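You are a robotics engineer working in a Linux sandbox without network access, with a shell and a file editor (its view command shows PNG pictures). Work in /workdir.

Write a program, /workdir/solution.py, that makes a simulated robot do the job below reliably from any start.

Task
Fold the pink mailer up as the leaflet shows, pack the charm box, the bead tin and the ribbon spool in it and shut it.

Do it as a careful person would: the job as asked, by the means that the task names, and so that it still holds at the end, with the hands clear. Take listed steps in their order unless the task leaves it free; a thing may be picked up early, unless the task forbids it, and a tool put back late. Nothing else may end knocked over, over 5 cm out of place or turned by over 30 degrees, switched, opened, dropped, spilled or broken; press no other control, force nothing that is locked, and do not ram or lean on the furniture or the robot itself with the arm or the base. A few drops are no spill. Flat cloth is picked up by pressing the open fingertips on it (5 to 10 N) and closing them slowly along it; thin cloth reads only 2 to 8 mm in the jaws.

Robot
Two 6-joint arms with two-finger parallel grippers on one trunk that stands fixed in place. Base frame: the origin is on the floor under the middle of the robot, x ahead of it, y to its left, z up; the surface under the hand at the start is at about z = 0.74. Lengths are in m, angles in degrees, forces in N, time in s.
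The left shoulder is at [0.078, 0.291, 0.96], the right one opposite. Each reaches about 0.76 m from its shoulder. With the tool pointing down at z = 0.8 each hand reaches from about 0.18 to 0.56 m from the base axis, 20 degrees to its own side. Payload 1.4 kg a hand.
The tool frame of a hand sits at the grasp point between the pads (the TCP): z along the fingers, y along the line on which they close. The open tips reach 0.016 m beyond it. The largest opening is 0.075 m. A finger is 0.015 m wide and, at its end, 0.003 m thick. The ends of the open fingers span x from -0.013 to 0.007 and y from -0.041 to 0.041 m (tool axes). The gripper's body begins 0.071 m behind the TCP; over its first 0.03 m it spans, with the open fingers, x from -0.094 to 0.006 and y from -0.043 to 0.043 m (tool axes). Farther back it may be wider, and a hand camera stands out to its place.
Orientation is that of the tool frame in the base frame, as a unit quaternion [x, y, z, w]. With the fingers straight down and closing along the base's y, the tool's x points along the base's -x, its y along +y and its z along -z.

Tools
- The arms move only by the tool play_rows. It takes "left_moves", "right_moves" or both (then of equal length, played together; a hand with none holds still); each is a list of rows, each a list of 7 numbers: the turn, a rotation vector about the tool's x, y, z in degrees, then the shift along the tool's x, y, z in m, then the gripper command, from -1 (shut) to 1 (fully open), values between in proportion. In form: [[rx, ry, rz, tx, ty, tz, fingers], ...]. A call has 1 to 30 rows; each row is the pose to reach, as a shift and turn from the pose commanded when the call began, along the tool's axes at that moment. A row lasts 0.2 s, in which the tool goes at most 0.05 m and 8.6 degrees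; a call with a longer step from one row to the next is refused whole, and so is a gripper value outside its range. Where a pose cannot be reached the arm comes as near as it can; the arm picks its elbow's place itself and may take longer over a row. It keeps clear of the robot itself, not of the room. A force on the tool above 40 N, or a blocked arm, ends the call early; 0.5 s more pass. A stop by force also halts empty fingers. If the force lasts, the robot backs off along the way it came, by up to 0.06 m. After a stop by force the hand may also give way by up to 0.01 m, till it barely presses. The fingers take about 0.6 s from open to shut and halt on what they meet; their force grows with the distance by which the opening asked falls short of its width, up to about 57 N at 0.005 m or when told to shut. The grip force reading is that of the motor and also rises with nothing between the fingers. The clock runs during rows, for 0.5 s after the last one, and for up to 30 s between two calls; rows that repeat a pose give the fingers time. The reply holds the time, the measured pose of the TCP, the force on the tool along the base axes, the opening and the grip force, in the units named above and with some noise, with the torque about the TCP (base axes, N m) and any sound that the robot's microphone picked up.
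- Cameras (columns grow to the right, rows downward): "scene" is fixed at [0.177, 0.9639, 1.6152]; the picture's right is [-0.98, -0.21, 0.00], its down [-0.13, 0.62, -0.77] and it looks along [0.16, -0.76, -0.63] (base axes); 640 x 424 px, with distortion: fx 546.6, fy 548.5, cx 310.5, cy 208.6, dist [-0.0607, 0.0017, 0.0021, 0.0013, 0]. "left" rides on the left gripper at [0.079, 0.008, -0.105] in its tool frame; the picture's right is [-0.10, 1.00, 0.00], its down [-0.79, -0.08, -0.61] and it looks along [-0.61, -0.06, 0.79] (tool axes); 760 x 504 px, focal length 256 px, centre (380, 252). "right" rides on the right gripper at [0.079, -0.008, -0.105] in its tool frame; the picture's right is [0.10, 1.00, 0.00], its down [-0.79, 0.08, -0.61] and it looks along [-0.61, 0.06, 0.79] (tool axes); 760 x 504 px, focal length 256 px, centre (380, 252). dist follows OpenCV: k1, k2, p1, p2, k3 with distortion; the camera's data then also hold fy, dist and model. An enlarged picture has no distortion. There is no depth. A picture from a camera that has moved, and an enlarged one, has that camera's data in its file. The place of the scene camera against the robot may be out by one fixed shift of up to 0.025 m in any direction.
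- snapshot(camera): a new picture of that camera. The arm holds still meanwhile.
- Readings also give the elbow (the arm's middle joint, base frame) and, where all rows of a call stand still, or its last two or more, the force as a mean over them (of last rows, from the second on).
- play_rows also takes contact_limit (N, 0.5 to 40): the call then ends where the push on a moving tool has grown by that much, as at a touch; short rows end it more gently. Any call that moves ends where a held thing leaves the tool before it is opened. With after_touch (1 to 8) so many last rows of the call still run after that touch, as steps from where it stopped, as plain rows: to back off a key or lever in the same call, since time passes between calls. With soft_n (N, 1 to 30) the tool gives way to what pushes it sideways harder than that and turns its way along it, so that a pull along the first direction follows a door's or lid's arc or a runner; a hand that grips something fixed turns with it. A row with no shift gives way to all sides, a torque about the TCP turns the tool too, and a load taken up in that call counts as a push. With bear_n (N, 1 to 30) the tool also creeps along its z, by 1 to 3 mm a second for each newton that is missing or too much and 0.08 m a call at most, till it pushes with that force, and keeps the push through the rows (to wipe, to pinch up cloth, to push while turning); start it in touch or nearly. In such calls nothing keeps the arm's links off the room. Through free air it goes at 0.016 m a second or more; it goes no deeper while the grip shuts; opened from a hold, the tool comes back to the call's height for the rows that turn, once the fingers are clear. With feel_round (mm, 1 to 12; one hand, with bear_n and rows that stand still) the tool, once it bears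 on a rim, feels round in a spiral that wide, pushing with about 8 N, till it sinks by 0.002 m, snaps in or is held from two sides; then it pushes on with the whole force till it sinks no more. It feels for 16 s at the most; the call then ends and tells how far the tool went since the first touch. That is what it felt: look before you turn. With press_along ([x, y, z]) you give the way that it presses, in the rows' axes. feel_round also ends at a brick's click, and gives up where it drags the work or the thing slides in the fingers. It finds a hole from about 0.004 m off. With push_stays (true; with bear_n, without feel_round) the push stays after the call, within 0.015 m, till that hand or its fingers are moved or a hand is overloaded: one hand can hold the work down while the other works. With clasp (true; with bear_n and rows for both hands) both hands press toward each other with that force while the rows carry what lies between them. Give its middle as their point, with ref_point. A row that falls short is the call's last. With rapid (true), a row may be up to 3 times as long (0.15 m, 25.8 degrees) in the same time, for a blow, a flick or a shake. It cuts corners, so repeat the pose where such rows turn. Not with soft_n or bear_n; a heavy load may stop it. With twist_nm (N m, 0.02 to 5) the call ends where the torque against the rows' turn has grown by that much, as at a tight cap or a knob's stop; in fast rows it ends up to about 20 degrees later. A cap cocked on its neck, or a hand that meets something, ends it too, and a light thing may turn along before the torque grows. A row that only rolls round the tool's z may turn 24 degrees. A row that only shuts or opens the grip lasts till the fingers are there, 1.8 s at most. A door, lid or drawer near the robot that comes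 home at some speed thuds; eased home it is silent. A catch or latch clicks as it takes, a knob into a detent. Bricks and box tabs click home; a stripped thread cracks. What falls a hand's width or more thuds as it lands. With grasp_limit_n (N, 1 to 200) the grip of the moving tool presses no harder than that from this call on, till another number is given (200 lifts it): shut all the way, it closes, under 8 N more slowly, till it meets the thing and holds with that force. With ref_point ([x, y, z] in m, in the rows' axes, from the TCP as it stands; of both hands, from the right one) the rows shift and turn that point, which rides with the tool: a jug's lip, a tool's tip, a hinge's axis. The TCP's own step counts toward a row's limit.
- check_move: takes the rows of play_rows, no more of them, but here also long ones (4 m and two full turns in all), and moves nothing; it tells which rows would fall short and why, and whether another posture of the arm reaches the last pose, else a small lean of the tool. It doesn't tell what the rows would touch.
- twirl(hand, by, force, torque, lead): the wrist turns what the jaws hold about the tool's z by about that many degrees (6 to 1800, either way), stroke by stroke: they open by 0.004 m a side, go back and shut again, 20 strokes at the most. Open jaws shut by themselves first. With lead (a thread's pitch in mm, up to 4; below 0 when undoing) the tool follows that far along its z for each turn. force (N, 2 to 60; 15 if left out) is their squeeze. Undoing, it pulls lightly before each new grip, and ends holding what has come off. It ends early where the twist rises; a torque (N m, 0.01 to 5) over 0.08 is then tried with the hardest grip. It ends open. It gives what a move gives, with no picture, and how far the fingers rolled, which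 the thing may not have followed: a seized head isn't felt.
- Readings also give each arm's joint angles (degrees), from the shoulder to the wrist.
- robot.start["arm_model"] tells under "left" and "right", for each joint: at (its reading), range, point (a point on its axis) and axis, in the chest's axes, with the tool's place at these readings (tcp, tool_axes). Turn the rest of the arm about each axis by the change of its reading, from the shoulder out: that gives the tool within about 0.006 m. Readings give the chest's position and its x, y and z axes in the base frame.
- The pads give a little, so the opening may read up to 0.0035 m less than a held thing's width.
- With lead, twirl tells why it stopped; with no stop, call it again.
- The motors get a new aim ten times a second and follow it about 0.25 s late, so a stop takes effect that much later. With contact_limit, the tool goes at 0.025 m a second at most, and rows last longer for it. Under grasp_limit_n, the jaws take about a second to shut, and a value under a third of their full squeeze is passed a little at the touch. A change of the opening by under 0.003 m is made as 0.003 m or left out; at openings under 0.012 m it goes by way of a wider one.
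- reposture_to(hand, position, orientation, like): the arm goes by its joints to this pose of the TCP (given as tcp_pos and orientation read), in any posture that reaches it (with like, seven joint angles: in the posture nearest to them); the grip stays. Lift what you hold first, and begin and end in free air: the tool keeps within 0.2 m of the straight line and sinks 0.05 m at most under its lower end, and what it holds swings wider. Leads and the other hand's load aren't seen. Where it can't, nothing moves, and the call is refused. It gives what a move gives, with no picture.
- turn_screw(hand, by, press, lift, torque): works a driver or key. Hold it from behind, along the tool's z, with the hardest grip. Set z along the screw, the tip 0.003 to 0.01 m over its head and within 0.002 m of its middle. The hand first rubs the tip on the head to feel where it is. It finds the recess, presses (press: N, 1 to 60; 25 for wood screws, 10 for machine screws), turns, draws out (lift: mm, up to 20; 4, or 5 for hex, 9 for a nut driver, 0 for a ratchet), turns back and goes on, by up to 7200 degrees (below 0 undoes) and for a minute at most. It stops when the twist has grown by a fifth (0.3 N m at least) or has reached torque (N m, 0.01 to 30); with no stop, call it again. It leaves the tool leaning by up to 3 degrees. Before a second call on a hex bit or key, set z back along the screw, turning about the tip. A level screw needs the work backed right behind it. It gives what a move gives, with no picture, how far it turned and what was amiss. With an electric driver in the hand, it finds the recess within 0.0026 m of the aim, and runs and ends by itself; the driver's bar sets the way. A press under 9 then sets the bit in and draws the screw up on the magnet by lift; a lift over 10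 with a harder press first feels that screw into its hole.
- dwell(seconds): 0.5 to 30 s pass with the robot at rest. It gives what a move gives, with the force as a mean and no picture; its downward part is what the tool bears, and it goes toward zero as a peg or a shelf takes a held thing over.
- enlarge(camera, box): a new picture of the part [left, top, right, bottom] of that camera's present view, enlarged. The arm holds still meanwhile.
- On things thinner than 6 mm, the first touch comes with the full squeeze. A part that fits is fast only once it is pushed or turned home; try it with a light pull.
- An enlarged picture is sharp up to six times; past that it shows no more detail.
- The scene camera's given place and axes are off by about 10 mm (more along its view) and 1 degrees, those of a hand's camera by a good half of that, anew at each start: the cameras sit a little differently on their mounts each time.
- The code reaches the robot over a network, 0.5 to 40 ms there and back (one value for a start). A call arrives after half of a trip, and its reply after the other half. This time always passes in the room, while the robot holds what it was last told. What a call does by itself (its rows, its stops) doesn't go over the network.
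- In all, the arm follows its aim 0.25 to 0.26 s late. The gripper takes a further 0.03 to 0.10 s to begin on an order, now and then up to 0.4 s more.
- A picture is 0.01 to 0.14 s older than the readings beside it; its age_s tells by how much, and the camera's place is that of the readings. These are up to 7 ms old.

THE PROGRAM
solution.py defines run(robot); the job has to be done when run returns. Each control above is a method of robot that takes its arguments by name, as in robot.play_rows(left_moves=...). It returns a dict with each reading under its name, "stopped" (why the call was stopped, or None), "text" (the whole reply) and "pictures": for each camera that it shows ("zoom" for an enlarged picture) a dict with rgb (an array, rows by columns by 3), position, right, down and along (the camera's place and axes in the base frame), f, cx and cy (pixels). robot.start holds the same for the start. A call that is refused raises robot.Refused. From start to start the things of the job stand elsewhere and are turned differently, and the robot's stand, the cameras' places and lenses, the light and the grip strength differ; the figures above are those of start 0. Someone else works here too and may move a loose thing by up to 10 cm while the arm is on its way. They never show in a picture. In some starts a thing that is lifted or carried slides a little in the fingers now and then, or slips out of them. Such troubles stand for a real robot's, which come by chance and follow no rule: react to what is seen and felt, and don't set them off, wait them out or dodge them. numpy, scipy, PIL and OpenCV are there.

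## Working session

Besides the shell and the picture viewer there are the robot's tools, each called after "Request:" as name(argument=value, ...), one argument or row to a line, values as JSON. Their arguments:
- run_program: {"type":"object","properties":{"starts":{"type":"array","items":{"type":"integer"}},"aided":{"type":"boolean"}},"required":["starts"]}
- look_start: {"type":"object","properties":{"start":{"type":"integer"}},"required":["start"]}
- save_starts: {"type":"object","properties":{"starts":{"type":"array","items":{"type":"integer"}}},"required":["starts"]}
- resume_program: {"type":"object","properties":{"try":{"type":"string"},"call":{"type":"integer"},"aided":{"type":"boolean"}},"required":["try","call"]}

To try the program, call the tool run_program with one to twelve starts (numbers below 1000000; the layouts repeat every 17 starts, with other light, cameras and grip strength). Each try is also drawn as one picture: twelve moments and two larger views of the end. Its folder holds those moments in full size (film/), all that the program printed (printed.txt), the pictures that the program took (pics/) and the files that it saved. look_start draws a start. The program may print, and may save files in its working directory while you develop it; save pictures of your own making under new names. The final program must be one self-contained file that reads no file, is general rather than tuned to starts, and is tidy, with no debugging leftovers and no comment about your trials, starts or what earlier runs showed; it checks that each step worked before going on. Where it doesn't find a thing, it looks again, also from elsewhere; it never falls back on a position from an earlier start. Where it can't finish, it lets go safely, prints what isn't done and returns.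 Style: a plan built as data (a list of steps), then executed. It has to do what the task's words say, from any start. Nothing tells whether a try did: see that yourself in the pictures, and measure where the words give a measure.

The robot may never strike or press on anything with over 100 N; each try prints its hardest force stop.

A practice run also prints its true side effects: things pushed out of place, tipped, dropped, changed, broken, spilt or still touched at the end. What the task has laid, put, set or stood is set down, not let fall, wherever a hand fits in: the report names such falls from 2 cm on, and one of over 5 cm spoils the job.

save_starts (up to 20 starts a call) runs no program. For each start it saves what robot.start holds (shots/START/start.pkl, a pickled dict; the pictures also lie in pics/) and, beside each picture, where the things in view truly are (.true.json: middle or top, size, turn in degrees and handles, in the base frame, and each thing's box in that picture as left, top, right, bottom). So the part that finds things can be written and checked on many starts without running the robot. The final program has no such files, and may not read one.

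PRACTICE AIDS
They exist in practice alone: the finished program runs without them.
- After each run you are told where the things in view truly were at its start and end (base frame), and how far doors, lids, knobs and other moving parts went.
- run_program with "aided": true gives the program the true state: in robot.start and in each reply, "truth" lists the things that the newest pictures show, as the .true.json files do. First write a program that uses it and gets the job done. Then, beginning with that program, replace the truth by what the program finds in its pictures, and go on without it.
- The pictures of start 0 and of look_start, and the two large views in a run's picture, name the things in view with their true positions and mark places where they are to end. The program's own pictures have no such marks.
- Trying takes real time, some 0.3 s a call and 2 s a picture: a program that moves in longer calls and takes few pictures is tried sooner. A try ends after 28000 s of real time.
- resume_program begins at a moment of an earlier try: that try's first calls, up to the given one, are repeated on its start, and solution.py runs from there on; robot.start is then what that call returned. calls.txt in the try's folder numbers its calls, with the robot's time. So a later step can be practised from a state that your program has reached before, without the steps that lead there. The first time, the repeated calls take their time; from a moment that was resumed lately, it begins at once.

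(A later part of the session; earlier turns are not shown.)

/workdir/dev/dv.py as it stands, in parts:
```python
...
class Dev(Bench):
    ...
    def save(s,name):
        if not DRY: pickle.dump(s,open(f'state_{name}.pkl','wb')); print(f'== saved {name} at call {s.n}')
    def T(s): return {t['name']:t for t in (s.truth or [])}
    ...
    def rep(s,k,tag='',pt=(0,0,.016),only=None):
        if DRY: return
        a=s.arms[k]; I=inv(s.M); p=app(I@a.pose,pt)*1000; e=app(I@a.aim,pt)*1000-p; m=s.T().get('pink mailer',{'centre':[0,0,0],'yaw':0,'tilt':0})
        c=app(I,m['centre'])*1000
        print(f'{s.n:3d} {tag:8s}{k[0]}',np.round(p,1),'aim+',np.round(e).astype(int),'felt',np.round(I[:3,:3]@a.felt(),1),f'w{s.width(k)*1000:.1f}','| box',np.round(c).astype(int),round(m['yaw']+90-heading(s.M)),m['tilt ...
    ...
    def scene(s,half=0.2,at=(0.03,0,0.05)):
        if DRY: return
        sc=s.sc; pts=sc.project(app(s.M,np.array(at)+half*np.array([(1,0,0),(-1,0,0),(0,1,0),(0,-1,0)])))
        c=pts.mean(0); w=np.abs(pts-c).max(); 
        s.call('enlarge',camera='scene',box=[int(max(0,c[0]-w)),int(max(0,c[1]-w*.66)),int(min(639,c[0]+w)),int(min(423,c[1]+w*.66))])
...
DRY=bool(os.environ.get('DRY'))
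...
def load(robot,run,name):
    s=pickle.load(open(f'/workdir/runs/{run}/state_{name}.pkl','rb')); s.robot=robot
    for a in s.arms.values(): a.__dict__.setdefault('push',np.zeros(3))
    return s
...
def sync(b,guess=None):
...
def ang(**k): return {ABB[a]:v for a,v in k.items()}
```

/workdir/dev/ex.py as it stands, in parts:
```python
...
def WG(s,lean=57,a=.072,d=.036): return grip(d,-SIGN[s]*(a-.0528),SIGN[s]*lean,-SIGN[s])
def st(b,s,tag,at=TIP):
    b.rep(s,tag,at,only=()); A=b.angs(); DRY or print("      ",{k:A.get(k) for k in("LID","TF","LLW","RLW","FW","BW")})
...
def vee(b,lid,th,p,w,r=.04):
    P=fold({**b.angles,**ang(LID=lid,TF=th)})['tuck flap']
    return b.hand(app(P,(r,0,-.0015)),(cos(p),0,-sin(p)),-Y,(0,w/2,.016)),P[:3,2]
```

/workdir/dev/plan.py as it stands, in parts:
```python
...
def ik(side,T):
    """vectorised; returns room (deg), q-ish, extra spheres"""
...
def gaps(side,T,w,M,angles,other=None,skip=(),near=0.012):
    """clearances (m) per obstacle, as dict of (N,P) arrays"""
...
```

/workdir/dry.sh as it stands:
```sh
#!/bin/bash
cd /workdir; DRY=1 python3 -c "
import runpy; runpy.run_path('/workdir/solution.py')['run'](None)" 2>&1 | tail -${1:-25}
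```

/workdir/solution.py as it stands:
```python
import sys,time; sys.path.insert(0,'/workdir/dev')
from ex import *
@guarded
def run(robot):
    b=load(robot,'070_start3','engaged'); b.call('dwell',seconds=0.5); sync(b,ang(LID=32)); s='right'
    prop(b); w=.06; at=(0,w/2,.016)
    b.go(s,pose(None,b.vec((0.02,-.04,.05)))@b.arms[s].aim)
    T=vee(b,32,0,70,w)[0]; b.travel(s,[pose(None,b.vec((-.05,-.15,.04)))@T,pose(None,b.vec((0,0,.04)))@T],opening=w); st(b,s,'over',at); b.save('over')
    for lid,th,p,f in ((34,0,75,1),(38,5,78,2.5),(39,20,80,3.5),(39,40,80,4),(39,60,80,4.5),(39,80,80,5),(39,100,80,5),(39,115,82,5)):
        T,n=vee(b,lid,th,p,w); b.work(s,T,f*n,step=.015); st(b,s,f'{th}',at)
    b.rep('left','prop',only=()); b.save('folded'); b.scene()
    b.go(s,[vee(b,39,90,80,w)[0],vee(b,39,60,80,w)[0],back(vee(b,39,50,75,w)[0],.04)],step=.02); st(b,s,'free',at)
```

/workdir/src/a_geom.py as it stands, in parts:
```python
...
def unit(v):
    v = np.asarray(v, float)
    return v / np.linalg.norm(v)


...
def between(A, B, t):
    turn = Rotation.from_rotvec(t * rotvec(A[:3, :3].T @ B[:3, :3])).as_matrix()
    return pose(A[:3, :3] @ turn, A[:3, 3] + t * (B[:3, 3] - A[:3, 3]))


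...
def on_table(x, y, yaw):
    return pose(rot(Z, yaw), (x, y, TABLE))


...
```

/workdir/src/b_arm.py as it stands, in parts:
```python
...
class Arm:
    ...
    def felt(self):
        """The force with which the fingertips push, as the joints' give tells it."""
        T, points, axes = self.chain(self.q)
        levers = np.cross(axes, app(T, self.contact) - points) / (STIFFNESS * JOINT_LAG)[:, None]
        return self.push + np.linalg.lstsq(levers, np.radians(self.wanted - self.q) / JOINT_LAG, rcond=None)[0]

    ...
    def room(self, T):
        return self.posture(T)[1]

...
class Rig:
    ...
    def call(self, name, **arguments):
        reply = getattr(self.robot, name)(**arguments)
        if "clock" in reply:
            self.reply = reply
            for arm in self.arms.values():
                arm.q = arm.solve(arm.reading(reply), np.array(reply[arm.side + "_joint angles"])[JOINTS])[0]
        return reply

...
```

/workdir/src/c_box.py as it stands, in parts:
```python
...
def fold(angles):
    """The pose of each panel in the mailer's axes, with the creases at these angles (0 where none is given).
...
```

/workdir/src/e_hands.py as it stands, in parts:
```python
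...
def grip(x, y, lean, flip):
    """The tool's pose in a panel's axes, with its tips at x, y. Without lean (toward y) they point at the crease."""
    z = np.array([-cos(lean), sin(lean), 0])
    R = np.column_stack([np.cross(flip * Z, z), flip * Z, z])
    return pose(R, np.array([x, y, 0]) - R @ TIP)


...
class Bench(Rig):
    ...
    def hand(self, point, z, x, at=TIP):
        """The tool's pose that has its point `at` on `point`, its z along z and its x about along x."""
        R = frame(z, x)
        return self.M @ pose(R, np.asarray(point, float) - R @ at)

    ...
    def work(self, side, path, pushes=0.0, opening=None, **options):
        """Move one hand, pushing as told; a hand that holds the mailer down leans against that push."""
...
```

View /workdir/runs/074_start3/film.png

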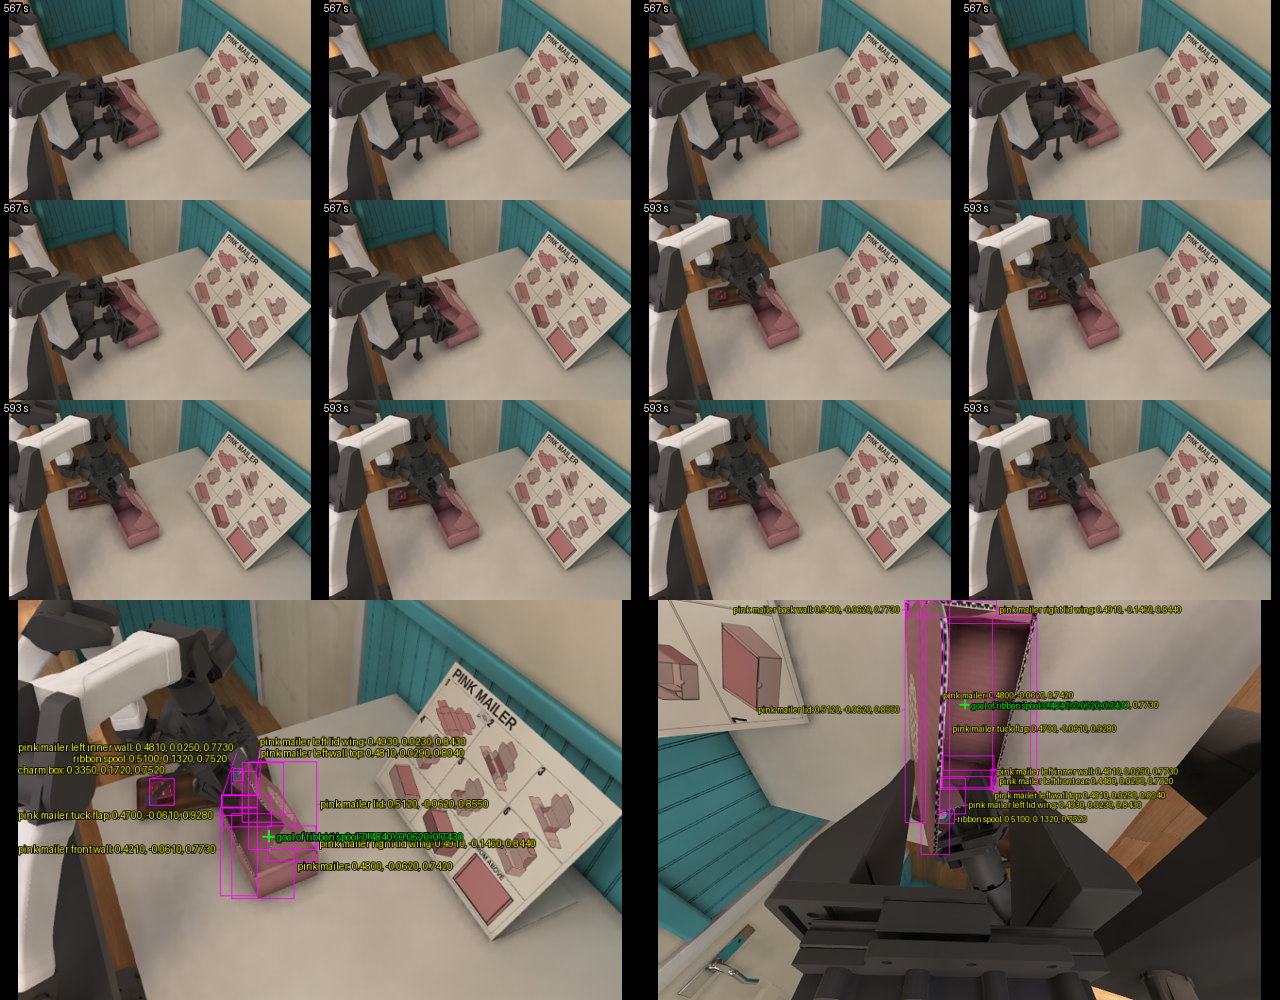

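```bash
cd /workdir; cat runs/074_start3/log.txt | cut -c1-200; for r in 070 071 072 073; do echo == $r; cat runs/${r}_start3/solution.py | tail -n +4; done; cat shots/3/pics/000_scene.true.json | python3 -c "
import json,sys
d=json.load(sys.stdin)
for t in (d if isinstance(d,list) else d.get('things',d)): print(json.dumps(t)[:420])"
```

```text
613 prop    l [-30.5 63.8 58.2] aim+ [5 0 8] felt [-0 0.5 -10.5] w0.0 | box [6 4 1] 0 0 
       {'LID': 32.2, 'TF': -1.3, 'LLW': 86.3, 'RLW': 85.5, 'FW': 89.5, 'BW': None}
617 over    r [-21.1 -0.6 231.9] aim+ [-1 1 2] felt [-0.3 -0.2 0.5] w60.2 | box [6 4 1] 0 0 
       {'LID': 31.5, 'TF': -1.3, 'LLW': 86.5, 'RLW': 85.3, 'FW': 89.5, 'BW': None}
== saved over at call 617
619 0       r [-38.4 2.1 201.2] aim+ [12 -2 -10] felt [2.8 -0.1 -4.6] w60.2 | box [6 4 1] 0 0 
       {'LID': 34.2, 'TF': 5.7, 'LLW': 86.2, 'RLW': 86.2, 'FW': 89.5, 'BW': None}
621 5       r [-61.7 0.8 180.2] aim+ [24 -1 2] felt [2 -0.5 -1.1] w60.2 | box [7 4 1] 0 0 
       {'LID': 44.9, 'TF': 6.2, 'LLW': 87.9, 'RLW': 87.9, 'FW': 89.5, 'BW': None}
623 20      r [-64.9 -0.3 162.9] aim+ [19 0 10] felt [0.8 -0.4 -0.8] w60.2 | box [7 4 1] 0 0 
       {'LID': 44.7, 'TF': 0.3, 'LLW': 88.0, 'RLW': 87.9, 'FW': 89.5, 'BW': None}
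625 40      r [-65.9 0.2 141.6] aim+ [14 0 18] felt [0.8 -0.3 1.1] w60.2 | box [7 4 1] 0 0 
       {'LID': 44.3, 'TF': 0.3, 'LLW': 87.9, 'RLW': 87.9, 'FW': 89.5, 'BW': None}
627 60      r [-58.5 2.5 130.8] aim+ [6 -3 15] felt [0.7 -0.7 0.4] w60.2 | box [7 4 1] 0 0 
       {'LID': 44.1, 'TF': 0.3, 'LLW': 87.9, 'RLW': 87.9, 'FW': 89.5, 'BW': None}
629 80      r [-43.3 4 121.9] aim+ [-5 -4 11] felt [0.8 -0.3 0.3] w60.2 | box [7 4 1] 0 0 
       {'LID': 35.0, 'TF': 0.4, 'LLW': 86.0, 'RLW': 86.5, 'FW': 89.5, 'BW': None}
631 100     r [-29.2 4.8 126.5] aim+ [-11 -5 -5] felt [2.5 -0.2 -2.9] w60.2 | box [7 4 2] 0 0 
       {'LID': 32.1, 'TF': 0.1, 'LLW': 84.9, 'RLW': 85.2, 'FW': 89.5, 'BW': None}
633 115     r [-9.7 6 134] aim+ [-21 -6 -18] felt [2.6 -0.1 -4.8] w60.2 | box [7 4 1] 0 0 
       {'LID': 26.2, 'TF': 0.1, 'LLW': 80.5, 'RLW': 82.4, 'FW': 89.5, 'BW': None}
633 prop    l [-31.3 62.4 57.7] aim+ [5 1 8] felt [-1.2 -0.2 -10.4] w0.0 | box [7 4 1] 0 0 
== saved folded at call 633
636 free    r [-64.6 -2.6 189.3] aim+ [2 2 2] felt [0.6 0.4 0] w60.2 | box [5 3 2] 0 0 
       {'LID': 31.1, 'TF': 1.1, 'LLW': 83.2, 'RLW': 84.6, 'FW': 89.5, 'BW': 88.7}
== 070
def run(robot):
    b=load(robot,'069_start3','left_done'); b.call('dwell',seconds=0.5); O=['BW','FW','LID','TF','LLW','RLW']
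    b.travel('left',downward((.3,.2,.97),0)); wall_carry(b,on_table(.355,-.065,0)); sync(b); b.save('carried')
    b.pinch('left','left lid wing',WG('left'),.045,.03); b.rep('left','pinch',only=O)
    b.angles['lid']=0; b.go('left',b.place('left lid wing')@WG('left'),-3*Z); b.rep('left','tilt',only=O)
    s='right'; b.go(s,b.arms[s].aim); b.fingers(s,.03); b.go(s,pose(None,b.vec((-.03,0,.07)))@b.arms[s].aim); sync(b)
    b.travel(s,downward((.33,-.25,.97),30)); b.pinch(s,'right lid wing',WG(s),.045,.03); b.rep(s,'pinch',only=O); b.save('wings')
    M0=b.M; M1=on_table(.475,-.065,0)
    for steps,f in ((((.3,3,30),(.6,5,60)),2),(((1,5,93),),2),(((1,15,93),(1,25,92)),4),(((1,35,91),(1,44,90)),4)):
        b.move({s:[b.place(s+' lid wing',ang(LID=l,LLW=w,RLW=w),between(M0,M1,k))@WG(s) for k,l,w in steps] for s in SIDES},{s:-f*Z for s in SIDES},step=.02,linger=1)
        b.M=between(M0,M1,steps[-1][0])
        for s in SIDES: b.rep(s,f'{steps[-1][1:]}',only=O)
    b.call('dwell',seconds=3); b.save('tilted'); b.move({s:b.arms[s].aim for s in SIDES}); b.move({s:b.arms[s].aim for s in SIDES},opening=.02,linger=2); b.rep('left','open',only=O)
    b.move({s:[back(b.arms[s].aim,.03),pose(None,.01*Z+.07*SIGN[s]*Y+.02*X)@back(b.arms[s].aim,.03)] for s in SIDES}); b.rep('left','free',only=O); sync(b); b.save('engaged')
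    b.travel('left',downward((.36,.2,.97),0,20)); b.scene()
== 071
def run(robot):
    b=load(robot,'070_start3','engaged'); b.call('dwell',seconds=0.5); sync(b,ang(LID=32)); s='right'
    def st(tag,at): 
        b.rep(s,tag,at,only=()); A=b.angs(); print('      ',{k:A.get(k) for k in('LID','TF','LLW','RLW','FW','BW')})
    b.travel('left',downward((.36,.25,.97),0,20))
    lid=b.angles['lid']; at=(-.044,-.026,-.069); b.arms[s].contact=at
    def palm(th,p,out=0):
        P=fold({**b.angles,**ang(LID=lid,TF=th)})['tuck flap']; z=np.array([cos(p),0,-sin(p)])
        return back(b.hand(app(P,(.057,0,-.0015)),z,-Y,at),out),z
    b.travel(s,[pose(None,b.vec((-.05,-.1,.03)))@palm(0,65,.1)[0],palm(0,65,.1)[0]],opening=.075); b.go(s,palm(0,76,.008)[0],step=.02); st('over',at)
    for th,p,f in ((0,76,2),(15,75,5),(30,72,5),(45,68,5),(60,62,4.5),(75,58,4.5),(90,53,4),(102,44,4),(114,34,4)):
        T,z=palm(th,p); b.go(s,T,b.vec(f*z),step=.015); st(f'{th}',at)
    b.call('dwell',seconds=3); b.scene(); b.arms[s].contact=TIP
    b.go(s,[palm(90,53)[0],palm(70,58)[0],palm(60,58,.1)[0]],step=.02); st('free',at); sync(b); b.save('tucked'); b.scene()
== 072
def run(robot):
    b=load(robot,'070_start3','engaged'); b.call('dwell',seconds=0.5); sync(b,ang(LID=32)); s='right'
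    def st(tag,at): 
        b.rep(s,tag,at,only=()); A=b.angs(); DRY or print("      ",{k:A.get(k) for k in("LID","TF","LLW","RLW","FW","BW")})
    b.travel('left',downward((.36,.25,.97),0,20))
    lid=b.angles['lid']; at=(-.044,.026,-.069); b.arms[s].contact=at
    def palm(th,p,out=0):
        P=fold({**b.angles,**ang(LID=lid,TF=th)})['tuck flap']; z=np.array([cos(p),0,-sin(p)])
        return back(b.hand(app(P,(.057,0,-.0015)),z,-Y,at),out),z
    b.travel(s,[pose(None,b.vec((-.05,-.1,.03)))@palm(0,65,.1)[0],palm(0,65,.1)[0]],opening=.075); st("near",at); b.go(s,palm(0,76,.008)[0],step=.02); st('over',at)
    for th,p,f in ((0,76,2),(15,75,5),(30,72,5),(45,68,5),(60,62,4.5),(75,58,4.5),(90,53,4),(102,44,4),(114,34,4)):
        T,z=palm(th,p); b.go(s,T,b.vec(f*z),step=.015); st(f'{th}',at)
    b.call('dwell',seconds=3); b.scene(); b.arms[s].contact=TIP
    b.go(s,[palm(90,53)[0],palm(70,58)[0],palm(60,58,.1)[0]],step=.02); st('free',at); sync(b); b.save('tucked'); b.scene()
== 073
def run(robot):
    b=load(robot,'070_start3','engaged'); b.call('dwell',seconds=0.5); sync(b,ang(LID=32)); s='right'
    def st(tag,at): 
        b.rep(s,tag,at,only=()); A=b.angs(); DRY or print("      ",{k:A.get(k) for k in("LID","TF","LLW","RLW","FW","BW")})
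    H=lambda p:b.hand(p,(.3,-.5,-.8),(-1,0,0))
    b.go('left',[pose(None,.04*Z+.03*Y)@b.arms['left'].aim,H((.01,.13,.1)),H((.015,.093,.074))],opening=0); b.go('left',H((.015,.091,.066)),-3*Z,step=.01); b.go('left',H((.015,.091,.066)),-13*Z); b.holder='left',13; b.rep('left','hold')
    lid=b.angles['lid']; at=(-.044,.026,-.069); b.arms[s].contact=at
    def palm(th,p,out=0,dl=0):
        A={**b.angles,**ang(LID=lid+dl,TF=th)}; P=fold(A)['tuck flap']; z=np.array([cos(p),0,-sin(p)]); e=app(P,(.057,0,-.0015))
        return back(b.hand(e,z,-Y,at),out),unit(fold(A)['lid'][:3,3]-e)
    b.go(s,pose(None,b.vec((0.02,-.04,.05)))@b.arms[s].aim)
    b.travel(s,[pose(None,b.vec((-.05,-.13,.03)))@palm(0,60,.1)[0],palm(0,60,.1)[0]],opening=.075); st("near",at); b.go(s,palm(0,72,.008)[0],step=.02); st('over',at); b.save('over')
    for th,p,f,dl in ((0,72,2,0),(5,72,4,2),(15,72,7,2),(25,70,10,2),(35,68,11,2),(45,68,8,2),(60,62,5,2),(75,58,4.5,2),(90,53,4,2),(102,44,4,2),(114,34,4,2)):
        T,z=palm(th,p,0,dl); b.work(s,T,f*z+1.0*np.cross(Y,z),step=.015); st(f'{th}',at)
    b.call('dwell',seconds=3); b.scene(); b.arms[s].contact=TIP
    b.go(s,[palm(90,53)[0],palm(70,58)[0],palm(60,58,.1)[0]],step=.02); st('free',at); sync(b); b.save('tucked'); b.scene()
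{"name": "pink mailer", "centre": [0.344, -0.135, 0.741], "size": [0.186, 0.118, 0.003], "yaw": -83.0, "tilt": 0, "foot_top_z": [0.74, 0.743], "box": [153, 270, 268, 387]}
{"name": "charm box", "centre": [0.335, 0.172, 0.752], "size": [0.056, 0.044, 0.017], "yaw": -99.0, "tilt": 0, "foot_top_z": [0.744, 0.761], "box": [140, 198, 148, 218]}
{"name": "pink mailer inside", "top": [0.348, -0.134, 0.743], "size": [0.142, 0.091], "yaw": -83.0}
{"name": "bead tin", "centre": [0.422, 0.152, 0.752], "size": [0.048, 0.048, 0.017], "yaw": -113.0, "tilt": 0, "foot_top_z": [0.744, 0.761]}
{"name": "ribbon spool", "centre": [0.51, 0.132, 0.752], "size": [0.05, 0.05, 0.017], "yaw": -88.0, "tilt": 0, "foot_top_z": [0.744, 0.761], "box": [228, 177, 253, 200]}
{"name": "pink mailer front wall", "centre": [0.255, -0.146, 0.741], "moves": "turns", "axis": [-0.12, 0.99, 0.0], "pivot": [0.286, -0.142, 0.741], "now": 0.0, "shut_open": [90.0, 0.0], "box": [120, 302, 201, 407]}
{"name": "order tray", "centre": [0.422, 0.152, 0.744], "size": [0.12, 0.29, 0.009], "yaw": -103.0, "tilt": 0, "foot_top_z": [0.74, 0.749], "box": [125, 167, 272, 233]}
{"name": "pink mailer left outer wall", "centre": [0.329, -0.01, 0.741], "moves": "turns", "axis": [0.99, 0.12, 0.0], "pivot": [0.333, -0.042, 0.741], "now": -0.0, "shut_open": [90.0, 0.0], "box": [140, 249, 215, 301]}
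{"name": "pink mailer left front ear", "centre": [0.242, -0.03, 0.741], "handles": [[0.243, -0.009, 0.741]], "moves": "turns", "axis": [0.99, 0.12, 0.0], "pivot": [0.243, -0.056, 0.741], "now": -0.0, "shut_open": [90.0, 0.0], "box": [117, 282, 153, 319]}
{"name": "pink mailer back wall", "centre": [0.434, -0.123, 0.741], "moves": "turns", "axis": [0.12, -0.99, 0.0], "pivot": [0.403, -0.127, 0.741], "now": -0.0, "shut_open": [90.0, 0.0], "box": [215, 257, 299, 347]}
{"name": "pink mailer left inner wall", "centre": [0.321, 0.058, 0.741], "handles": [[0.318, 0.081, 0.741]], "moves": "turns", "axis": [0.99, 0.12, 0.0], "pivot": [0.325, 0.027, 0.741], "now": 0.0, "shut_open": [90.0, 0.0], "box": [130, 237, 168, 273]}
{"name": "pink mailer right outer wall", "centre": [0.36, -0.259, 0.741], "moves": "turns", "axis": [-0.99, -0.12, 0.0], "pivot": [0.356, -0.227, 0.741], "now": -0.0, "shut_open": [90.0, 0.0], "box": [201, 348, 288, 422]}
{"name": "pink mailer right front ear", "centre": [0.27, -0.261, 0.741], "handles": [[0.277, -0.281, 0.741]], "moves": "turns", "axis": [-0.99, -0.12, 0.0], "pivot": [0.265, -0.235, 0.741], "now": -0.0, "shut_open": [90.0, 0.0], "box": [164, 385, 214, 431]}
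{"name": "pink mailer left wall top", "centre": [0.325, 0.024, 0.741], "moves": "turns", "axis": [0.99, 0.12, 0.0], "pivot": [0.325, 0.021, 0.741], "now": 0.0, "shut_open": [90.0, 0.0], "box": [141, 260, 169, 276]}
{"name": "pink mailer left back ear", "centre": [0.419, -0.008, 0.741], "handles": [[0.412, 0.012, 0.741]], "moves": "turns", "axis": [0.99, 0.12, 0.0], "pivot": [0.424, -0.034, 0.741], "now": 0.0, "shut_open": [90.0, 0.0], "box": [205, 242, 245, 271]}
{"name": "pink mailer right back ear", "centre": [0.447, -0.239, 0.741], "handles": [[0.446, -0.26, 0.741]], "moves": "turns", "axis": [-0.99, -0.12, 0.0], "pivot": [0.446, -0.213, 0.741], "now": 0.0, "shut_open": [90.0, 0.0], "box": [268, 329, 308, 372]}
```

```bash
cd /workdir; cat dev/pin.py; cat > /tmp/s1.py <<'E'
import sys; sys.path.insert(0,'/workdir/dev')
from plan import *
import itertools
BASE=ang(FW=90,BW=90,LFE=90,RFE=90,LBE=90,RBE=90,LOW=90,ROW=90,LWT=90,RWT=90,LIW=90,RIW=90,LLW=88,RLW=88)
traj=[(32,0),(33,25),(34,50),(35,75),(38,105),(52,107),(68,105)]
PS=[fold({**BASE,**ang(LID=l,TF=t)}) for l,t in traj]
res=[]
for side in SIDES:
  for e in (1,-1):
   for lean in range(50,121,10):
    for flip in (1,-1):
     for r in (.018,.03):
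      G=grip(r,-e*.060,e*lean,flip); T=np.array([P['tuck flap']@G for P in PS])
      best=(-99,)
      for x in np.arange(.3,.56,.04):
        for y in np.arange(-.3,.11,.05):
          for h in range(-90,91,15):
            M=on_table(x,y,h); room=ik(side,M@T)[0].min()
            if room>best[0]: best=(room,x,y,h)
      if best[0]>0:
        M=on_table(*best[1:]); low={}
        for (l,t),Tk in zip(traj,T):
            g,far,_,_=gaps(side,Tk[None],.003,M,{**BASE,**ang(LID=l,TF=t)},None,('tuck flap',))
            for n,d in g.items():
                if d.min()<low.get(n,(0.006,))[0]: low[n]=(d.min(),l,t)
        print(side,e,lean,flip,r,np.round(best,2),' '.join(f'{n}:{d*1000:.0f}@{l},{t}' for n,(d,l,t) in low.items()))
E
time python3 /tmp/s1.py
```

```text
from plan import *
def rate(side,panel,G,states,M,own,other=None,w=.003):
    """G: (N,4,4) grips; states: list of angles. returns room, clearance, culprit"""
    P,_=hand_cloud(w,side); room=np.full(len(G),99.); gap=np.full(len(G),1.); who=np.array(['']*len(G),object); qs=[]
    for A in states:
        T=fold(A)[panel]@G; g,far,r,q=gaps(side,T,w,M,A,other); room=np.minimum(room,r); qs.append(q)
        palm=np.r_[P[:,2]<-.07,np.ones(len(EXR),bool)]
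        for n,d in g.items():
            d=(np.where(palm,d,1) if n in own else d).min(1); k=d<gap; gap[k]=d[k]; who[k]=n
    return room,gap,who,np.array(qs)
def best(side,panel,pts,states,Ms,own=(),phis=np.arange(-90,91,7.5),top=3,other=None,want=.012):
    panel=ABB.get(panel,panel); own=[ABB.get(o,o) for o in own]+[panel]
    C=[(x,y,p,f) for x,y in pts for p in phis for f in(1,-1)]; G=np.array([grip(*c) for c in C])
    res=[rate(side,panel,G,states,M,own,other) for M in Ms]
    room=np.min([r[0] for r in res],0); gap=np.min([r[1] for r in res],0)
    sc=np.minimum(room,25)+np.minimum(gap-want,0)*2000+np.minimum(gap,.03)*100
    for i in np.argsort(-sc)[:top]:
        print(f'  {side[0]} {C[i]} room {room[i]:.0f} gap {gap[i]*1000:.0f} {res[0][2][i]} q',np.round(res[0][3][0,i]).astype(int),np.round(res[0][3][-1,i]).astype(int))
def scan(side,panel,pts,states,own=(),hs=range(-180,180,20),c=(.385,-.22),phis=np.arange(-120,121,10),least=8,want=.010):
    panel=ABB.get(panel,panel); own=[ABB.get(o,o) for o in own]+[panel]
    C=[(x,y,int(p),f) for x,y in pts for p in phis for f in(1,-1)]; G=np.array([grip(*k) for k in C])
    for h in hs:
        M=on_table(*c,h); ok=np.min([ik(side,M@fold(A)[panel]@G)[0] for A in states],0)>least
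        if not ok.any(): continue
        room,gap,who,q=rate(side,panel,G[ok],states,M,own); sc=np.minimum(room,25)+np.minimum(gap-want,0)*2000+np.minimum(gap,.03)*100; i=sc.argmax()
        if gap[i]>0.003: print(f'  {side[0]} h{h} {C[np.nonzero(ok)[0][i]]} room {room[i]:.0f} gap {gap[i]*1000:.0f} {who[i]} q',np.round(q[0,i]).astype(int),np.round(q[-1,i]).astype(int))
def tipped(M,t): return M@about((.059,0,.0015),Y,t)
def rate2(side,panel,G,states,own,other=None,w=.003):
    """states: (M flat, tilt, angles)"""
    P,_=hand_cloud(w,side); room=np.full(len(G),99.); gap=np.full(len(G),1.); who=np.array(['']*len(G),object); qs=[]
    for k,(M,t,A) in enumerate(states):
        Mt=tipped(M,t); T=fold(A)[panel]@G; g,far,r,q=gaps(side,T,w,Mt,A,other); room=np.minimum(room,r); qs.append(q)
        pts,rr,*_=body(side,T,w,Mt); g['table']=app(Mt,pts)[...,2]-TABLE-rr
        palm=np.r_[P[:,2]<-.07,np.ones(len(EXR),bool)]
        for n,d in g.items():
            d=(np.where(palm,d,1) if n in own else d).min(1); j=d<gap; gap[j]=d[j]; who[j]=n+str(k)
    return room,gap,who,np.array(qs)
def best2(tag,side,panel,pts,variants,own=(),phis=np.arange(-60,61,7.5),top=1,want=.012):
    panel=ABB.get(panel,panel); own=[ABB.get(o,o) for o in own]+[panel]
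    C=[(x,y,float(p),f) for x,y in pts for p in phis for f in(1,-1)]; G=np.array([grip(*c) for c in C])
    res=[rate2(side,panel,G,st,own) for st in variants]
    room=np.min([r[0] for r in res],0); gap=np.min([r[1] for r in res],0); w=np.argmin([r[1] for r in res],0)
    sc=np.minimum(room,25)+np.minimum(gap-want,0)*2000+np.minimum(gap,.03)*100
    for i in np.argsort(-sc)[:top]:
        print(f'{tag} {side[0]} {C[i]} room {room[i]:.0f} gap {gap[i]*1000:.0f} {res[w[i]][2][i]} q',*[np.round(res[0][3][k,i]).astype(int) for k in(0,len(variants[0])//2,-1)])
real	0m17.550s
user	0m17.492s
sys	0m0.103s
```

```bash
cd /workdir; cat > /tmp/s1.py <<'E'
import sys; sys.path.insert(0,'/workdir/dev')
from plan import *
BASE=ang(FW=90,BW=90,LFE=90,RFE=90,LBE=90,RBE=90,LOW=90,ROW=90,LWT=90,RWT=90,LIW=90,RIW=90,LLW=88,RLW=88)
for L0 in (50,60,70):
 traj=[(L0,0),(L0-5,25),(48,50),(45,75),(45,105),(56,107),(68,105)]
 PS=[fold({**BASE,**ang(LID=l,TF=t)}) for l,t in traj]
 res=[]
 for side in SIDES:
  for e in (1,-1):
   for lean in range(40,141,10):
    for flip in (1,-1):
     for r in (.025,):
      G=grip(r,-e*.060,e*lean,flip); T=np.array([P['tuck flap']@G for P in PS])
      C=[(x,y,h) for x in np.arange(.3,.56,.04) for y in np.arange(-.3,.11,.05) for h in range(-90,91,10)]
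      Ms=np.array([on_table(*c) for c in C]); room=ik(side,(Ms[:,None]@T[None]).reshape(-1,4,4))[0].reshape(len(C),-1).min(1)
      i=room.argmax(); best=(room[i],*C[i])
      if best[0]>0:
        M=on_table(*best[1:]); low={}
        for (l,t),Tk in zip(traj,T):
            g,far,_,_=gaps(side,Tk[None],.003,M,{**BASE,**ang(LID=l,TF=t)},None,('tuck flap',))
            for n,d in g.items():
                if d.min()<low.get(n,(0.006,))[0]: low[n]=(d.min(),l,t)
        print(L0,side,e,lean,flip,r,np.round(best,2),(room>best[0]-5).sum(),' '.join(f'{n}:{d*1000:.0f}@{l},{t}' for n,(d,l,t) in low.items()))
E
time python3 /tmp/s1.py
```

```text
50 left 1 80 -1 0.025 [3.63 0.54 -0.2 -80] 3 lid:2@56,107 right lid wing:-1@56,107 table:-42@68,105 right outer wall:2@68,105 right wall top:1@68,105 right inner wall:4@68,105
50 left -1 80 1 0.025 [1.99 0.54 -0.2 -10] 10 lid:2@56,107 left lid wing:-1@56,107 table:-44@68,105 left outer wall:2@68,105 left wall top:1@68,105 left inner wall:4@68,105
50 left -1 100 1 0.025 [2.66 0.34 -0.25 80] 14 lid:-1@48,50 left lid wing:-1@45,75 plate:-42@50,0 table:2@68,105
50 left -1 110 1 0.025 [3.86 0.5 -0.2 90] 10 lid:-1@45,75 left back ear:1@50,0 left outer wall:0@50,0 left wall top:0@50,0 left inner wall:3@50,0 left lid wing:-1@50,0
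50 left -1 110 -1 0.025 [4.76 0.3 -0.25 80] 2 lid:5@56,107 plate:-42@50,0 left lid wing:-1@56,107 front wall:3@68,105 left front ear:3@68,105 left outer wall:-0@68,105 left wall top:-0@68,105 left inner wall:-0@68,105
50 left -1 120 1 0.025 [0.99 0.38 -0.3 70] 8 back wall:3@45,25 lid:-1@68,105 left back ear:-2@50,0 left outer wall:-5@50,0 left wall top:-5@50,0 left inner wall:0@50,0 left lid wing:-1@50,0 table:1@50,0 plate:-33@50,0
60 left 1 80 -1 0.025 [7.04 0.5 -0.25 -90] 4 lid:2@56,107 right lid wing:-1@56,107 table:-42@68,105 plate:-7@68,105 right outer wall:2@68,105 right wall top:1@68,105 right inner wall:4@68,105
60 left -1 70 1 0.025 [2.46 0.54 -0.3 10] 6 left lid wing:-1@45,105 table:-63@68,105 front wall:3@68,105 left front ear:1@68,105 left outer wall:2@68,105 left wall top:-1@68,105 left inner wall:2@68,105
60 left -1 80 1 0.025 [6.12 0.42 -0.3 -20] 16 lid:2@56,107 left lid wing:-1@56,107 table:-44@68,105 left outer wall:2@68,105 left wall top:1@68,105 left inner wall:4@68,105
60 left -1 100 1 0.025 [7.22 0.38 -0.25 80] 32 lid:-1@48,50 left lid wing:-1@45,75 plate:-42@60,0 table:2@68,105
60 left -1 110 1 0.025 [8.3 0.34 -0.3 70] 18 lid:-1@45,75 left back ear:-0@60,0 left outer wall:0@60,0 left wall top:4@60,0 left inner wall:3@60,0 left lid wing:-1@60,0 plate:-42@60,0
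60 left -1 110 -1 0.025 [7.2 0.38 -0.2 90] 2 lid:5@56,107 plate:-42@60,0 left lid wing:-1@56,107 front wall:3@68,105 left front ear:3@68,105 left outer wall:-0@68,105 left wall top:-0@68,105 left inner wall:-0@68,105
60 left -1 120 1 0.025 [6.05 0.54 -0.2 80] 11 back wall:3@55,25 lid:-1@68,105 left back ear:-2@60,0 left outer wall:-5@60,0 left wall top:-3@60,0 left inner wall:0@60,0 left lid wing:-1@60,0
60 left -1 120 -1 0.025 [5.27 0.42 -0.2 90] 4 lid:1@56,107 plate:-42@60,0 left lid wing:-1@45,105 left outer wall:4@68,105 left wall top:4@68,105 left inner wall:5@68,105
60 left -1 130 1 0.025 [1.46 0.42 -0.3 60] 12 back wall:-12@60,0 lid:-12@60,0 left back ear:-12@60,0 left outer wall:-16@60,0 left wall top:-13@60,0 left inner wall:-9@60,0 left lid wing:-9@60,0 table:-8@60,0
60 left -1 130 -1 0.025 [0.91 0.38 -0.25 80] 6 back wall:3@60,0 lid:-1@56,107 left back ear:3@60,0 left outer wall:0@60,0 left wall top:-3@60,0 left lid wing:-1@56,107 plate:-42@60,0
60 right 1 100 -1 0.025 [4.13 0.54 0.1 -90] 3 lid:-1@48,50 right lid wing:-1@45,75 table:2@68,105
70 left 1 80 -1 0.025 [12.07 0.54 -0.25 -90] 2 lid:2@56,107 right lid wing:-1@56,107 table:-42@68,105 right outer wall:2@68,105 right wall top:1@68,105 right inner wall:4@68,105
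70 left 1 90 -1 0.025 [8 0.5 -0.15 -90] 10 lid:-1@45,105 right lid wing:1@45,105 table:-21@68,105
70 left 1 100 -1 0.025 [0.03 0.54 -0.1 -90] 6 lid:-1@48,50 right lid wing:-1@45,75 table:4@68,105
70 left -1 60 1 0.025 [1.41 0.54 -0.3 40] 4 left lid wing:-1@45,105 table:-78@68,105 left outer wall:-1@68,105 left wall top:1@68,105 front wall:-1@68,105 left front ear:1@68,105 left inner wall:-1@68,105 plate:1@68,105
70 left -1 70 1 0.025 [6.77 0.54 -0.3 10] 5 left lid wing:-1@45,105 table:-63@68,105 front wall:3@68,105 left front ear:1@68,105 left outer wall:2@68,105 left wall top:-1@68,105 left inner wall:2@68,105
70 left -1 80 1 0.025 [11.67 0.54 -0.25 0] 17 lid:2@56,107 left lid wing:-1@56,107 table:-44@68,105 left outer wall:2@68,105 left wall top:1@68,105 left inner wall:4@68,105
70 left -1 90 1 0.025 [8 0.3 -0.3 -20] 187 lid:-1@45,105 left lid wing:1@45,105 table:-23@68,105
70 left -1 100 1 0.025 [12.88 0.34 -0.3 70] 49 lid:-1@48,50 left lid wing:-1@45,75 plate:-42@70,0 table:2@68,105
70 left -1 110 1 0.025 [14.15 0.38 -0.3 70] 23 lid:-1@45,75 left back ear:-0@70,0 left outer wall:-1@70,0 left wall top:2@70,0 left inner wall:3@70,0 left lid wing:-1@70,0 plate:-42@70,0
70 left -1 110 -1 0.025 [7.2 0.38 -0.2 90] 5 lid:5@56,107 plate:-42@70,0 left lid wing:-1@56,107 front wall:3@68,105 left front ear:3@68,105 left outer wall:-0@68,105 left wall top:-0@68,105 left inner wall:-0@68,105
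70 left -1 120 1 0.025 [12.11 0.5 -0.25 70] 14 back wall:3@65,25 lid:-1@68,105 left back ear:-2@70,0 left outer wall:-5@70,0 left wall top:-3@70,0 left inner wall:-0@70,0 left lid wing:-1@70,0
70 left -1 120 -1 0.025 [6.52 0.3 -0.25 80] 7 lid:1@56,107 plate:-42@70,0 left lid wing:-1@45,105 left outer wall:4@68,105 left wall top:4@68,105 left inner wall:5@68,105
70 left -1 130 1 0.025 [8.49 0.54 -0.2 70] 15 back wall:-12@70,0 lid:-12@70,0 left back ear:-12@70,0 left outer wall:-16@70,0 left wall top:-12@70,0 left inner wall:-9@70,0 left lid wing:-9@70,0 table:1@70,0
70 left -1 130 -1 0.025 [6.2 0.34 -0.25 80] 4 back wall:3@70,0 lid:-1@56,107 left back ear:3@70,0 left outer wall:-0@70,0 left wall top:-3@70,0 left lid wing:-1@56,107 plate:-42@70,0
70 left -1 140 1 0.025 [3.76 0.38 -0.3 50] 16 back wall:-12@70,0 lid:-12@70,0 left front ear:4@70,0 left back ear:-12@70,0 left outer wall:-17@70,0 left wall top:-17@70,0 left inner wall:-10@70,0 left lid wing:-10@70,0 table:-10@70,0 plate:4@68,105
70 right 1 90 -1 0.025 [8 0.54 0.1 -10] 15 lid:-1@45,105 right lid wing:1@45,105 table:-23@68,105
70 right 1 100 -1 0.025 [8.61 0.54 0.1 -90] 2 lid:-1@48,50 right lid wing:-1@45,75 table:2@68,105
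70 right 1 110 -1 0.025 [1.6 0.54 0.1 -90] 2 lid:-1@45,75 right back ear:-0@70,0 right outer wall:-1@70,0 right wall top:2@70,0 right inner wall:3@70,0 right lid wing:-1@70,0
70 right -1 90 1 0.025 [8 0.54 0.1 90] 4 lid:-1@45,105 left lid wing:1@45,105 table:-21@68,105
70 right -1 100 1 0.025 [0.03 0.54 0.1 90] 3 lid:-1@48,50 left lid wing:-1@45,75 table:4@68,105
real	0m7.755s
user	0m7.277s
sys	0m0.630s
```

```bash
cd /workdir; cat > /tmp/s2.py <<'E'
import sys; sys.path.insert(0,'/workdir/dev')
from pin import *
from ex import WG
BASE=ang(FW=90,BW=90,LFE=90,RFE=90,LBE=90,RBE=90,LOW=90,ROW=90,LWT=90,RWT=90,LIW=90,RIW=90)
M0=on_table(.355,-.065,0); M1=on_table(.475,-.065,0)
for tf in (0,30,45,58):
  for lean,a,d in((57,.072,.036),(45,.072,.036),(35,.072,.036),(20,.072,.036),(45,.062,.036)):
    out=[]
    for s in SIDES:
      low={};rm=99
      for k,l,w in((0,0,0),(.3,3,30),(.6,5,60),(1,5,93),(1,25,92),(1,44,90)):
        A={**BASE,**ang(LID=l,LLW=w,RLW=w,TF=tf)}; T=fold(A)[s+' lid wing']@WG(s,lean,a,d); M=between(M0,M1,k)
        g,far,room,q=gaps(s,T[None],.003,M,A,None,(s+' lid wing',)); rm=min(rm,room[0])
        for n,dd in g.items():
            if dd.min()<low.get(n,(0.008,))[0]: low[n]=(dd.min(),l,w,far[dd.argmin()])
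      out.append(f'{s[0]} room {rm:.0f} '+' '.join(f'{n}:{d*1000:.0f}@{l},{t},{f*1000:.0f}' for n,(d,l,t,f) in low.items() if 'tuck' in n or 'top' in n or 'front wall' in n))
    print(tf,lean,a,d,out)
E
time python3 /tmp/s2.py; cat runs/070_start3/log.txt | cut -c1-200
```

```text
0 57 0.072 0.036 ['l room 26 tuck flap:5@5,93,112', 'r room 10 tuck flap:5@5,93,112']
0 45 0.072 0.036 ['l room -1 ', 'r room -21 ']
0 35 0.072 0.036 ['l room -25 ', 'r room -43 ']
0 20 0.072 0.036 ['l room -49 front wall:0@44,90,50 left wall top:2@44,90,50', 'r room -64 front wall:0@44,90,54 right wall top:2@44,90,50']
0 45 0.062 0.036 ['l room -1 ', 'r room -22 ']
30 57 0.072 0.036 ['l room 26 tuck flap:-1@44,90,76', 'r room 10 tuck flap:-1@44,90,76']
30 45 0.072 0.036 ['l room -1 tuck flap:4@5,93,88', 'r room -21 tuck flap:4@5,93,88']
30 35 0.072 0.036 ['l room -25 ', 'r room -43 ']
30 20 0.072 0.036 ['l room -49 front wall:0@44,90,50 left wall top:2@44,90,50', 'r room -64 front wall:0@44,90,54 right wall top:2@44,90,50']
30 45 0.062 0.036 ['l room -1 tuck flap:1@5,93,103', 'r room -22 tuck flap:1@5,93,103']
45 57 0.072 0.036 ['l room 26 tuck flap:-1@25,92,69', 'r room 10 tuck flap:-1@25,92,69']
45 45 0.072 0.036 ['l room -1 tuck flap:-1@44,90,76', 'r room -21 tuck flap:-1@44,90,76']
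45 35 0.072 0.036 ['l room -25 tuck flap:6@5,93,88', 'r room -43 tuck flap:6@5,93,88']
45 20 0.072 0.036 ['l room -49 front wall:0@44,90,50 left wall top:2@44,90,50', 'r room -64 front wall:0@44,90,54 right wall top:2@44,90,50']
45 45 0.062 0.036 ['l room -1 tuck flap:-0@44,90,88', 'r room -22 tuck flap:-0@44,90,88']
58 57 0.072 0.036 ['l room 26 tuck flap:-1@5,93,63', 'r room 10 tuck flap:-1@5,93,63']
58 45 0.072 0.036 ['l room -1 tuck flap:-1@44,90,69', 'r room -21 tuck flap:-1@44,90,69']
58 35 0.072 0.036 ['l room -25 tuck flap:2@44,90,76', 'r room -43 tuck flap:2@44,90,76']
58 20 0.072 0.036 ['l room -49 front wall:0@44,90,50 left wall top:2@44,90,50', 'r room -64 front wall:0@44,90,54 right wall top:2@44,90,50']
58 45 0.062 0.036 ['l room -1 tuck flap:-1@44,90,81', 'r room -22 tuck flap:-1@44,90,81']
569 carried r [-0.5 -93 30.4] aim+ [-2 4 0] felt [0 0.6 -5.2] w9.0 | box [6 1 2] 1 0 BW=90 FW=89 LFE=90 LIW=99 LOW=90 LWT=81 LID=-20 RFE=90 RIW=101 ROW=90 RWT=79
== saved carried at call 569
575 pinch   l [82.8 119.5 132] aim+ [-1 -1 1] felt [0 0.1 0.4] w2.2 | box [4 4 2] 1 0 BW=90 FW=89 LLW=1 LID=-20 RLW=0 TF=0
577 tilt    l [59.5 120.9 135.5] aim+ [-2 -3 1] felt [0.7 -1.4 -5.4] w2.2 | box [4 5 2] 1 0 BW=89 FW=89 LLW=2 LID=-0 RLW=0
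591 pinch   r [58.7 -117.8 134.6] aim+ [0 -1 2] felt [-0.1 -0.6 0.9] w2.2 | box [4 5 2] 1 0 LLW=1 LID=-1 RLW=0 TF=-2
== saved wings at call 591
593 (5, 60) l [15 102.8 131.3] aim+ [6 -2 2] felt [1.8 -0.7 -3.2] w2.2 | box [-10 5 11] 2 9 LLW=58 RLW=60
593 (5, 60) r [16.1 -101.6 130.1] aim+ [4 1 3] felt [0.5 -0.1 -1.9] w2.2 | box [-10 5 11] 2 9 LLW=58 RLW=60
595 (5, 93) l [7.7 83.1 128.6] aim+ [8 -3 4] felt [0.9 0.2 -1.5] w2.2 | box [-19 4 20] 2 19 LLW=90 LID=24 RLW=94
595 (5, 93) r [11.7 -81 127.3] aim+ [4 0 6] felt [-0.1 -0.4 -0.8] w2.2 | box [-19 4 20] 2 19 LLW=90 LID=24 RLW=94
597 (25, 92)l [-9.7 84.1 108.7] aim+ [5 -3 6] felt [1.1 -0.2 -3.2] w2.2 | box [-17 4 22] 2 20 LLW=89 RLW=93
597 (25, 92)r [-7.6 -81.7 108.2] aim+ [3 1 6] felt [-1.5 -0.6 -1.7] w2.2 | box [-17 4 22] 2 20 LLW=89 RLW=93
599 (44, 90)l [-20.2 83.7 86.8] aim+ [3 -1 4] felt [1.7 -0.3 -3.3] w2.2 | box [-10 5 14] 1 12 LLW=88 RLW=90
599 (44, 90)r [-19.2 -82.3 88.1] aim+ [2 0 3] felt [1.4 -0.1 -4.2] w2.2 | box [-10 5 14] 1 12 LLW=88 RLW=90
== saved tilted at call 600
604 open    l [-19.6 83.7 88.7] aim+ [2 -1 2] felt [2.6 -0.5 -0.9] w20.2 | box [4 6 1] 1 0 FW=90 LLW=86 RLW=86
606 free    l [-28.4 151.5 106.2] aim+ [1 1 1] felt [-0 0.1 0.5] w20.2 | box [4 6 1] 1 0 LLW=86 RLW=86
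== saved engaged at call 606
real	0m1.259s
user	0m1.341s
sys	0m0.037s
```

```bash
cd /workdir; cat > /tmp/s1.py <<'E'
import sys; sys.path.insert(0,'/workdir/dev')
from plan import *
BASE=ang(FW=90,BW=90,LFE=90,RFE=90,LBE=90,RBE=90,LOW=90,ROW=90,LWT=90,RWT=90,LIW=90,RIW=90,LLW=88,RLW=88)
C=[(x,y,h) for x in np.arange(.3,.53,.04) for y in np.arange(-.32,-.05,.04) for h in range(-90,91,10)]
Ms=np.array([on_table(*c) for c in C])
for L0,th in ((35,75),(35,90),(50,75),(50,90),(50,100)):
 traj=[(L0,0),((L0+34)/2,th/3),(34,th*2/3),(34,th)]
 PS=[fold({**BASE,**ang(LID=l,TF=t)}) for l,t in traj]
 res=[]
 for side in SIDES:
  for e in (1,-1):
   for lean in range(0,101,10):
    for flip in (1,-1):
      G=grip(.028,-e*.055*min(1,lean/40),e*lean,flip); T=np.array([P['tuck flap']@G for P in PS])
      room=ik(side,(Ms[:,None]@T[None]).reshape(-1,4,4))[0].reshape(len(C),-1).min(1)
      for i in np.argsort(-room)[:12]:
        if room[i]<5: break
        M=Ms[i]; low={}
        for (l,t),Tk in zip(traj,T):
            g,far,_,_=gaps(side,Tk[None],.003,M,{**BASE,**ang(LID=l,TF=t)},None,('tuck flap',))
            for n,d in g.items():
                if d.min()<low.get(n,(0.012,))[0]: low[n]=(d.min(),l,t)
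        if min([v[0] for v in low.values()]+[1])>.005:
            res.append((room[i],f'{L0} {th} {side} e{e} lean{lean} flip{flip} room{room[i]:.0f} {np.round(C[i],2)} n{(room>room[i]-4).sum()} '+' '.join(f'{n}:{d*1000:.0f}@{l},{t:.0f}' for n,(d,l,t) in low.items()))); break
 for r in sorted(res,reverse=True)[:6]: print(r[1])
E
time python3 /tmp/s1.py
```

```text
35 75 left e-1 lean70 flip-1 room17 [0.5 -0.28 -20] n6 
35 75 left e-1 lean60 flip1 room15 [0.42 -0.28 -30] n1 left lid wing:8@34,75
35 75 left e1 lean70 flip1 room15 [0.5 -0.28 -90] n4 
35 75 left e-1 lean60 flip-1 room15 [0.5 -0.32 -10] n4 
35 75 left e1 lean80 flip1 room14 [0.5 -0.28 -90] n4 right lid wing:10@34,75
35 75 left e-1 lean80 flip-1 room14 [0.46 -0.32 -20] n22 left lid wing:10@34,75
35 90 left e-1 lean70 flip-1 room10 [0.5 -0.28 -20] n5 left lid wing:6@34,90
35 90 left e-1 lean50 flip1 room7 [0.5 -0.28 -20] n3 left lid wing:5@34,90
35 90 left e1 lean70 flip1 room7 [0.5 -0.28 -90] n6 right lid wing:6@34,90
35 90 left e1 lean50 flip-1 room5 [0.5 -0.28 -90] n3 right lid wing:5@34,90
50 75 left e-1 lean60 flip-1 room22 [0.5 -0.32 -30] n2 
50 75 left e1 lean60 flip1 room21 [0.5 -0.32 -80] n2 
50 75 left e-1 lean60 flip1 room20 [0.46 -0.28 -30] n3 left lid wing:8@34,75
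50 75 left e1 lean50 flip-1 room18 [0.5 -0.28 -80] n7 right lid wing:11@34,75
50 75 left e-1 lean50 flip1 room18 [0.46 -0.32 -30] n8 left lid wing:11@34,75
50 75 left e-1 lean30 flip1 room18 [0.5 -0.32 -30] n5 
50 90 left e1 lean70 flip1 room14 [0.5 -0.28 -80] n2 right lid wing:6@34,90 plate:5@34,90
50 90 left e-1 lean70 flip-1 room10 [0.46 -0.32 -30] n5 left lid wing:6@34,90
50 90 left e-1 lean50 flip1 room9 [0.46 -0.32 -20] n7 left lid wing:5@34,90
50 90 left e1 lean50 flip-1 room6 [0.5 -0.28 -90] n9 right lid wing:5@34,90
real	0m4.048s
user	0m3.801s
sys	0m0.257s
```

```bash
cd /workdir; cat >> dev/ex.py <<'E'
def servo(b,s,T,most=8,n=2,**k):
    a=b.arms[s]
    for _ in range(n):
        f=b.M[:3,:3].T@(a.felt() if not DRY else 0*Z); f=f*min(1,most/(np.linalg.norm(f)+1e-9)); b.work(s,T,f,step=.015,**k)
def vclamp(b,lid,th,r=.038,r2=None,dp=0):
    A=fold({**b.angles,**ang(LID=lid,TF=th)}); n=app(A['tuck flap'],(r,0,-.0015)); f=app(A['lid'],(.1118-(r2 or r),0,-.0015)); y=unit(n-f); w=np.linalg.norm(n-f)
    return b.hand((n+f)/2,np.cross(y,Y),-Y),w
E
cat > solution.py <<'E'
import sys,time; sys.path.insert(0,'/workdir/dev')
from ex import *
@guarded
def run(robot):
    b=load(robot,'074_start3','over'); b.call('dwell',seconds=0.5); sync(b,ang(LID=32)); s='right'
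    w=.066; at=(0,w/2,.016); b.arms[s].opening=w; b.arms[s].contact=at
    for lid,th,p,n in ((32,0,72,1),(39,0,74,1),(45,2,76,2),(46,12,78,2),(46,25,80,2),(46,40,80,1),(46,55,80,1),(46,70,80,1),(46,85,80,1),(46,100,80,2)):
        T,_=vee(b,lid,th,p,w,.036); servo(b,s,T,n=n); st(b,s,f'{th}',at)
    b.rep('left','prop',only=()); b.save('folded'); b.scene()
    print(vclamp(b,46,105), inv(b.M)@vclamp(b,46,105)[0])
E
./dry.sh
```

```text
(array([[-0.00164662, -0.987959, 0.15471, 0.454632],
       [-0.999999, 0.00162679, -0.000254749, -0.0647516],
       [0, -0.15471, -0.98796, 0.868723],
       [0, 0, 0, 1]]), np.float64(0.04864592862553645)) [[6.85988e-18 -0.98796 0.15471 -0.0203561]
 [-1 6.86307e-18 -1.05016e-18 0]
 [0 -0.15471 -0.98796 0.128723]
 [0 0 0 1]]
```

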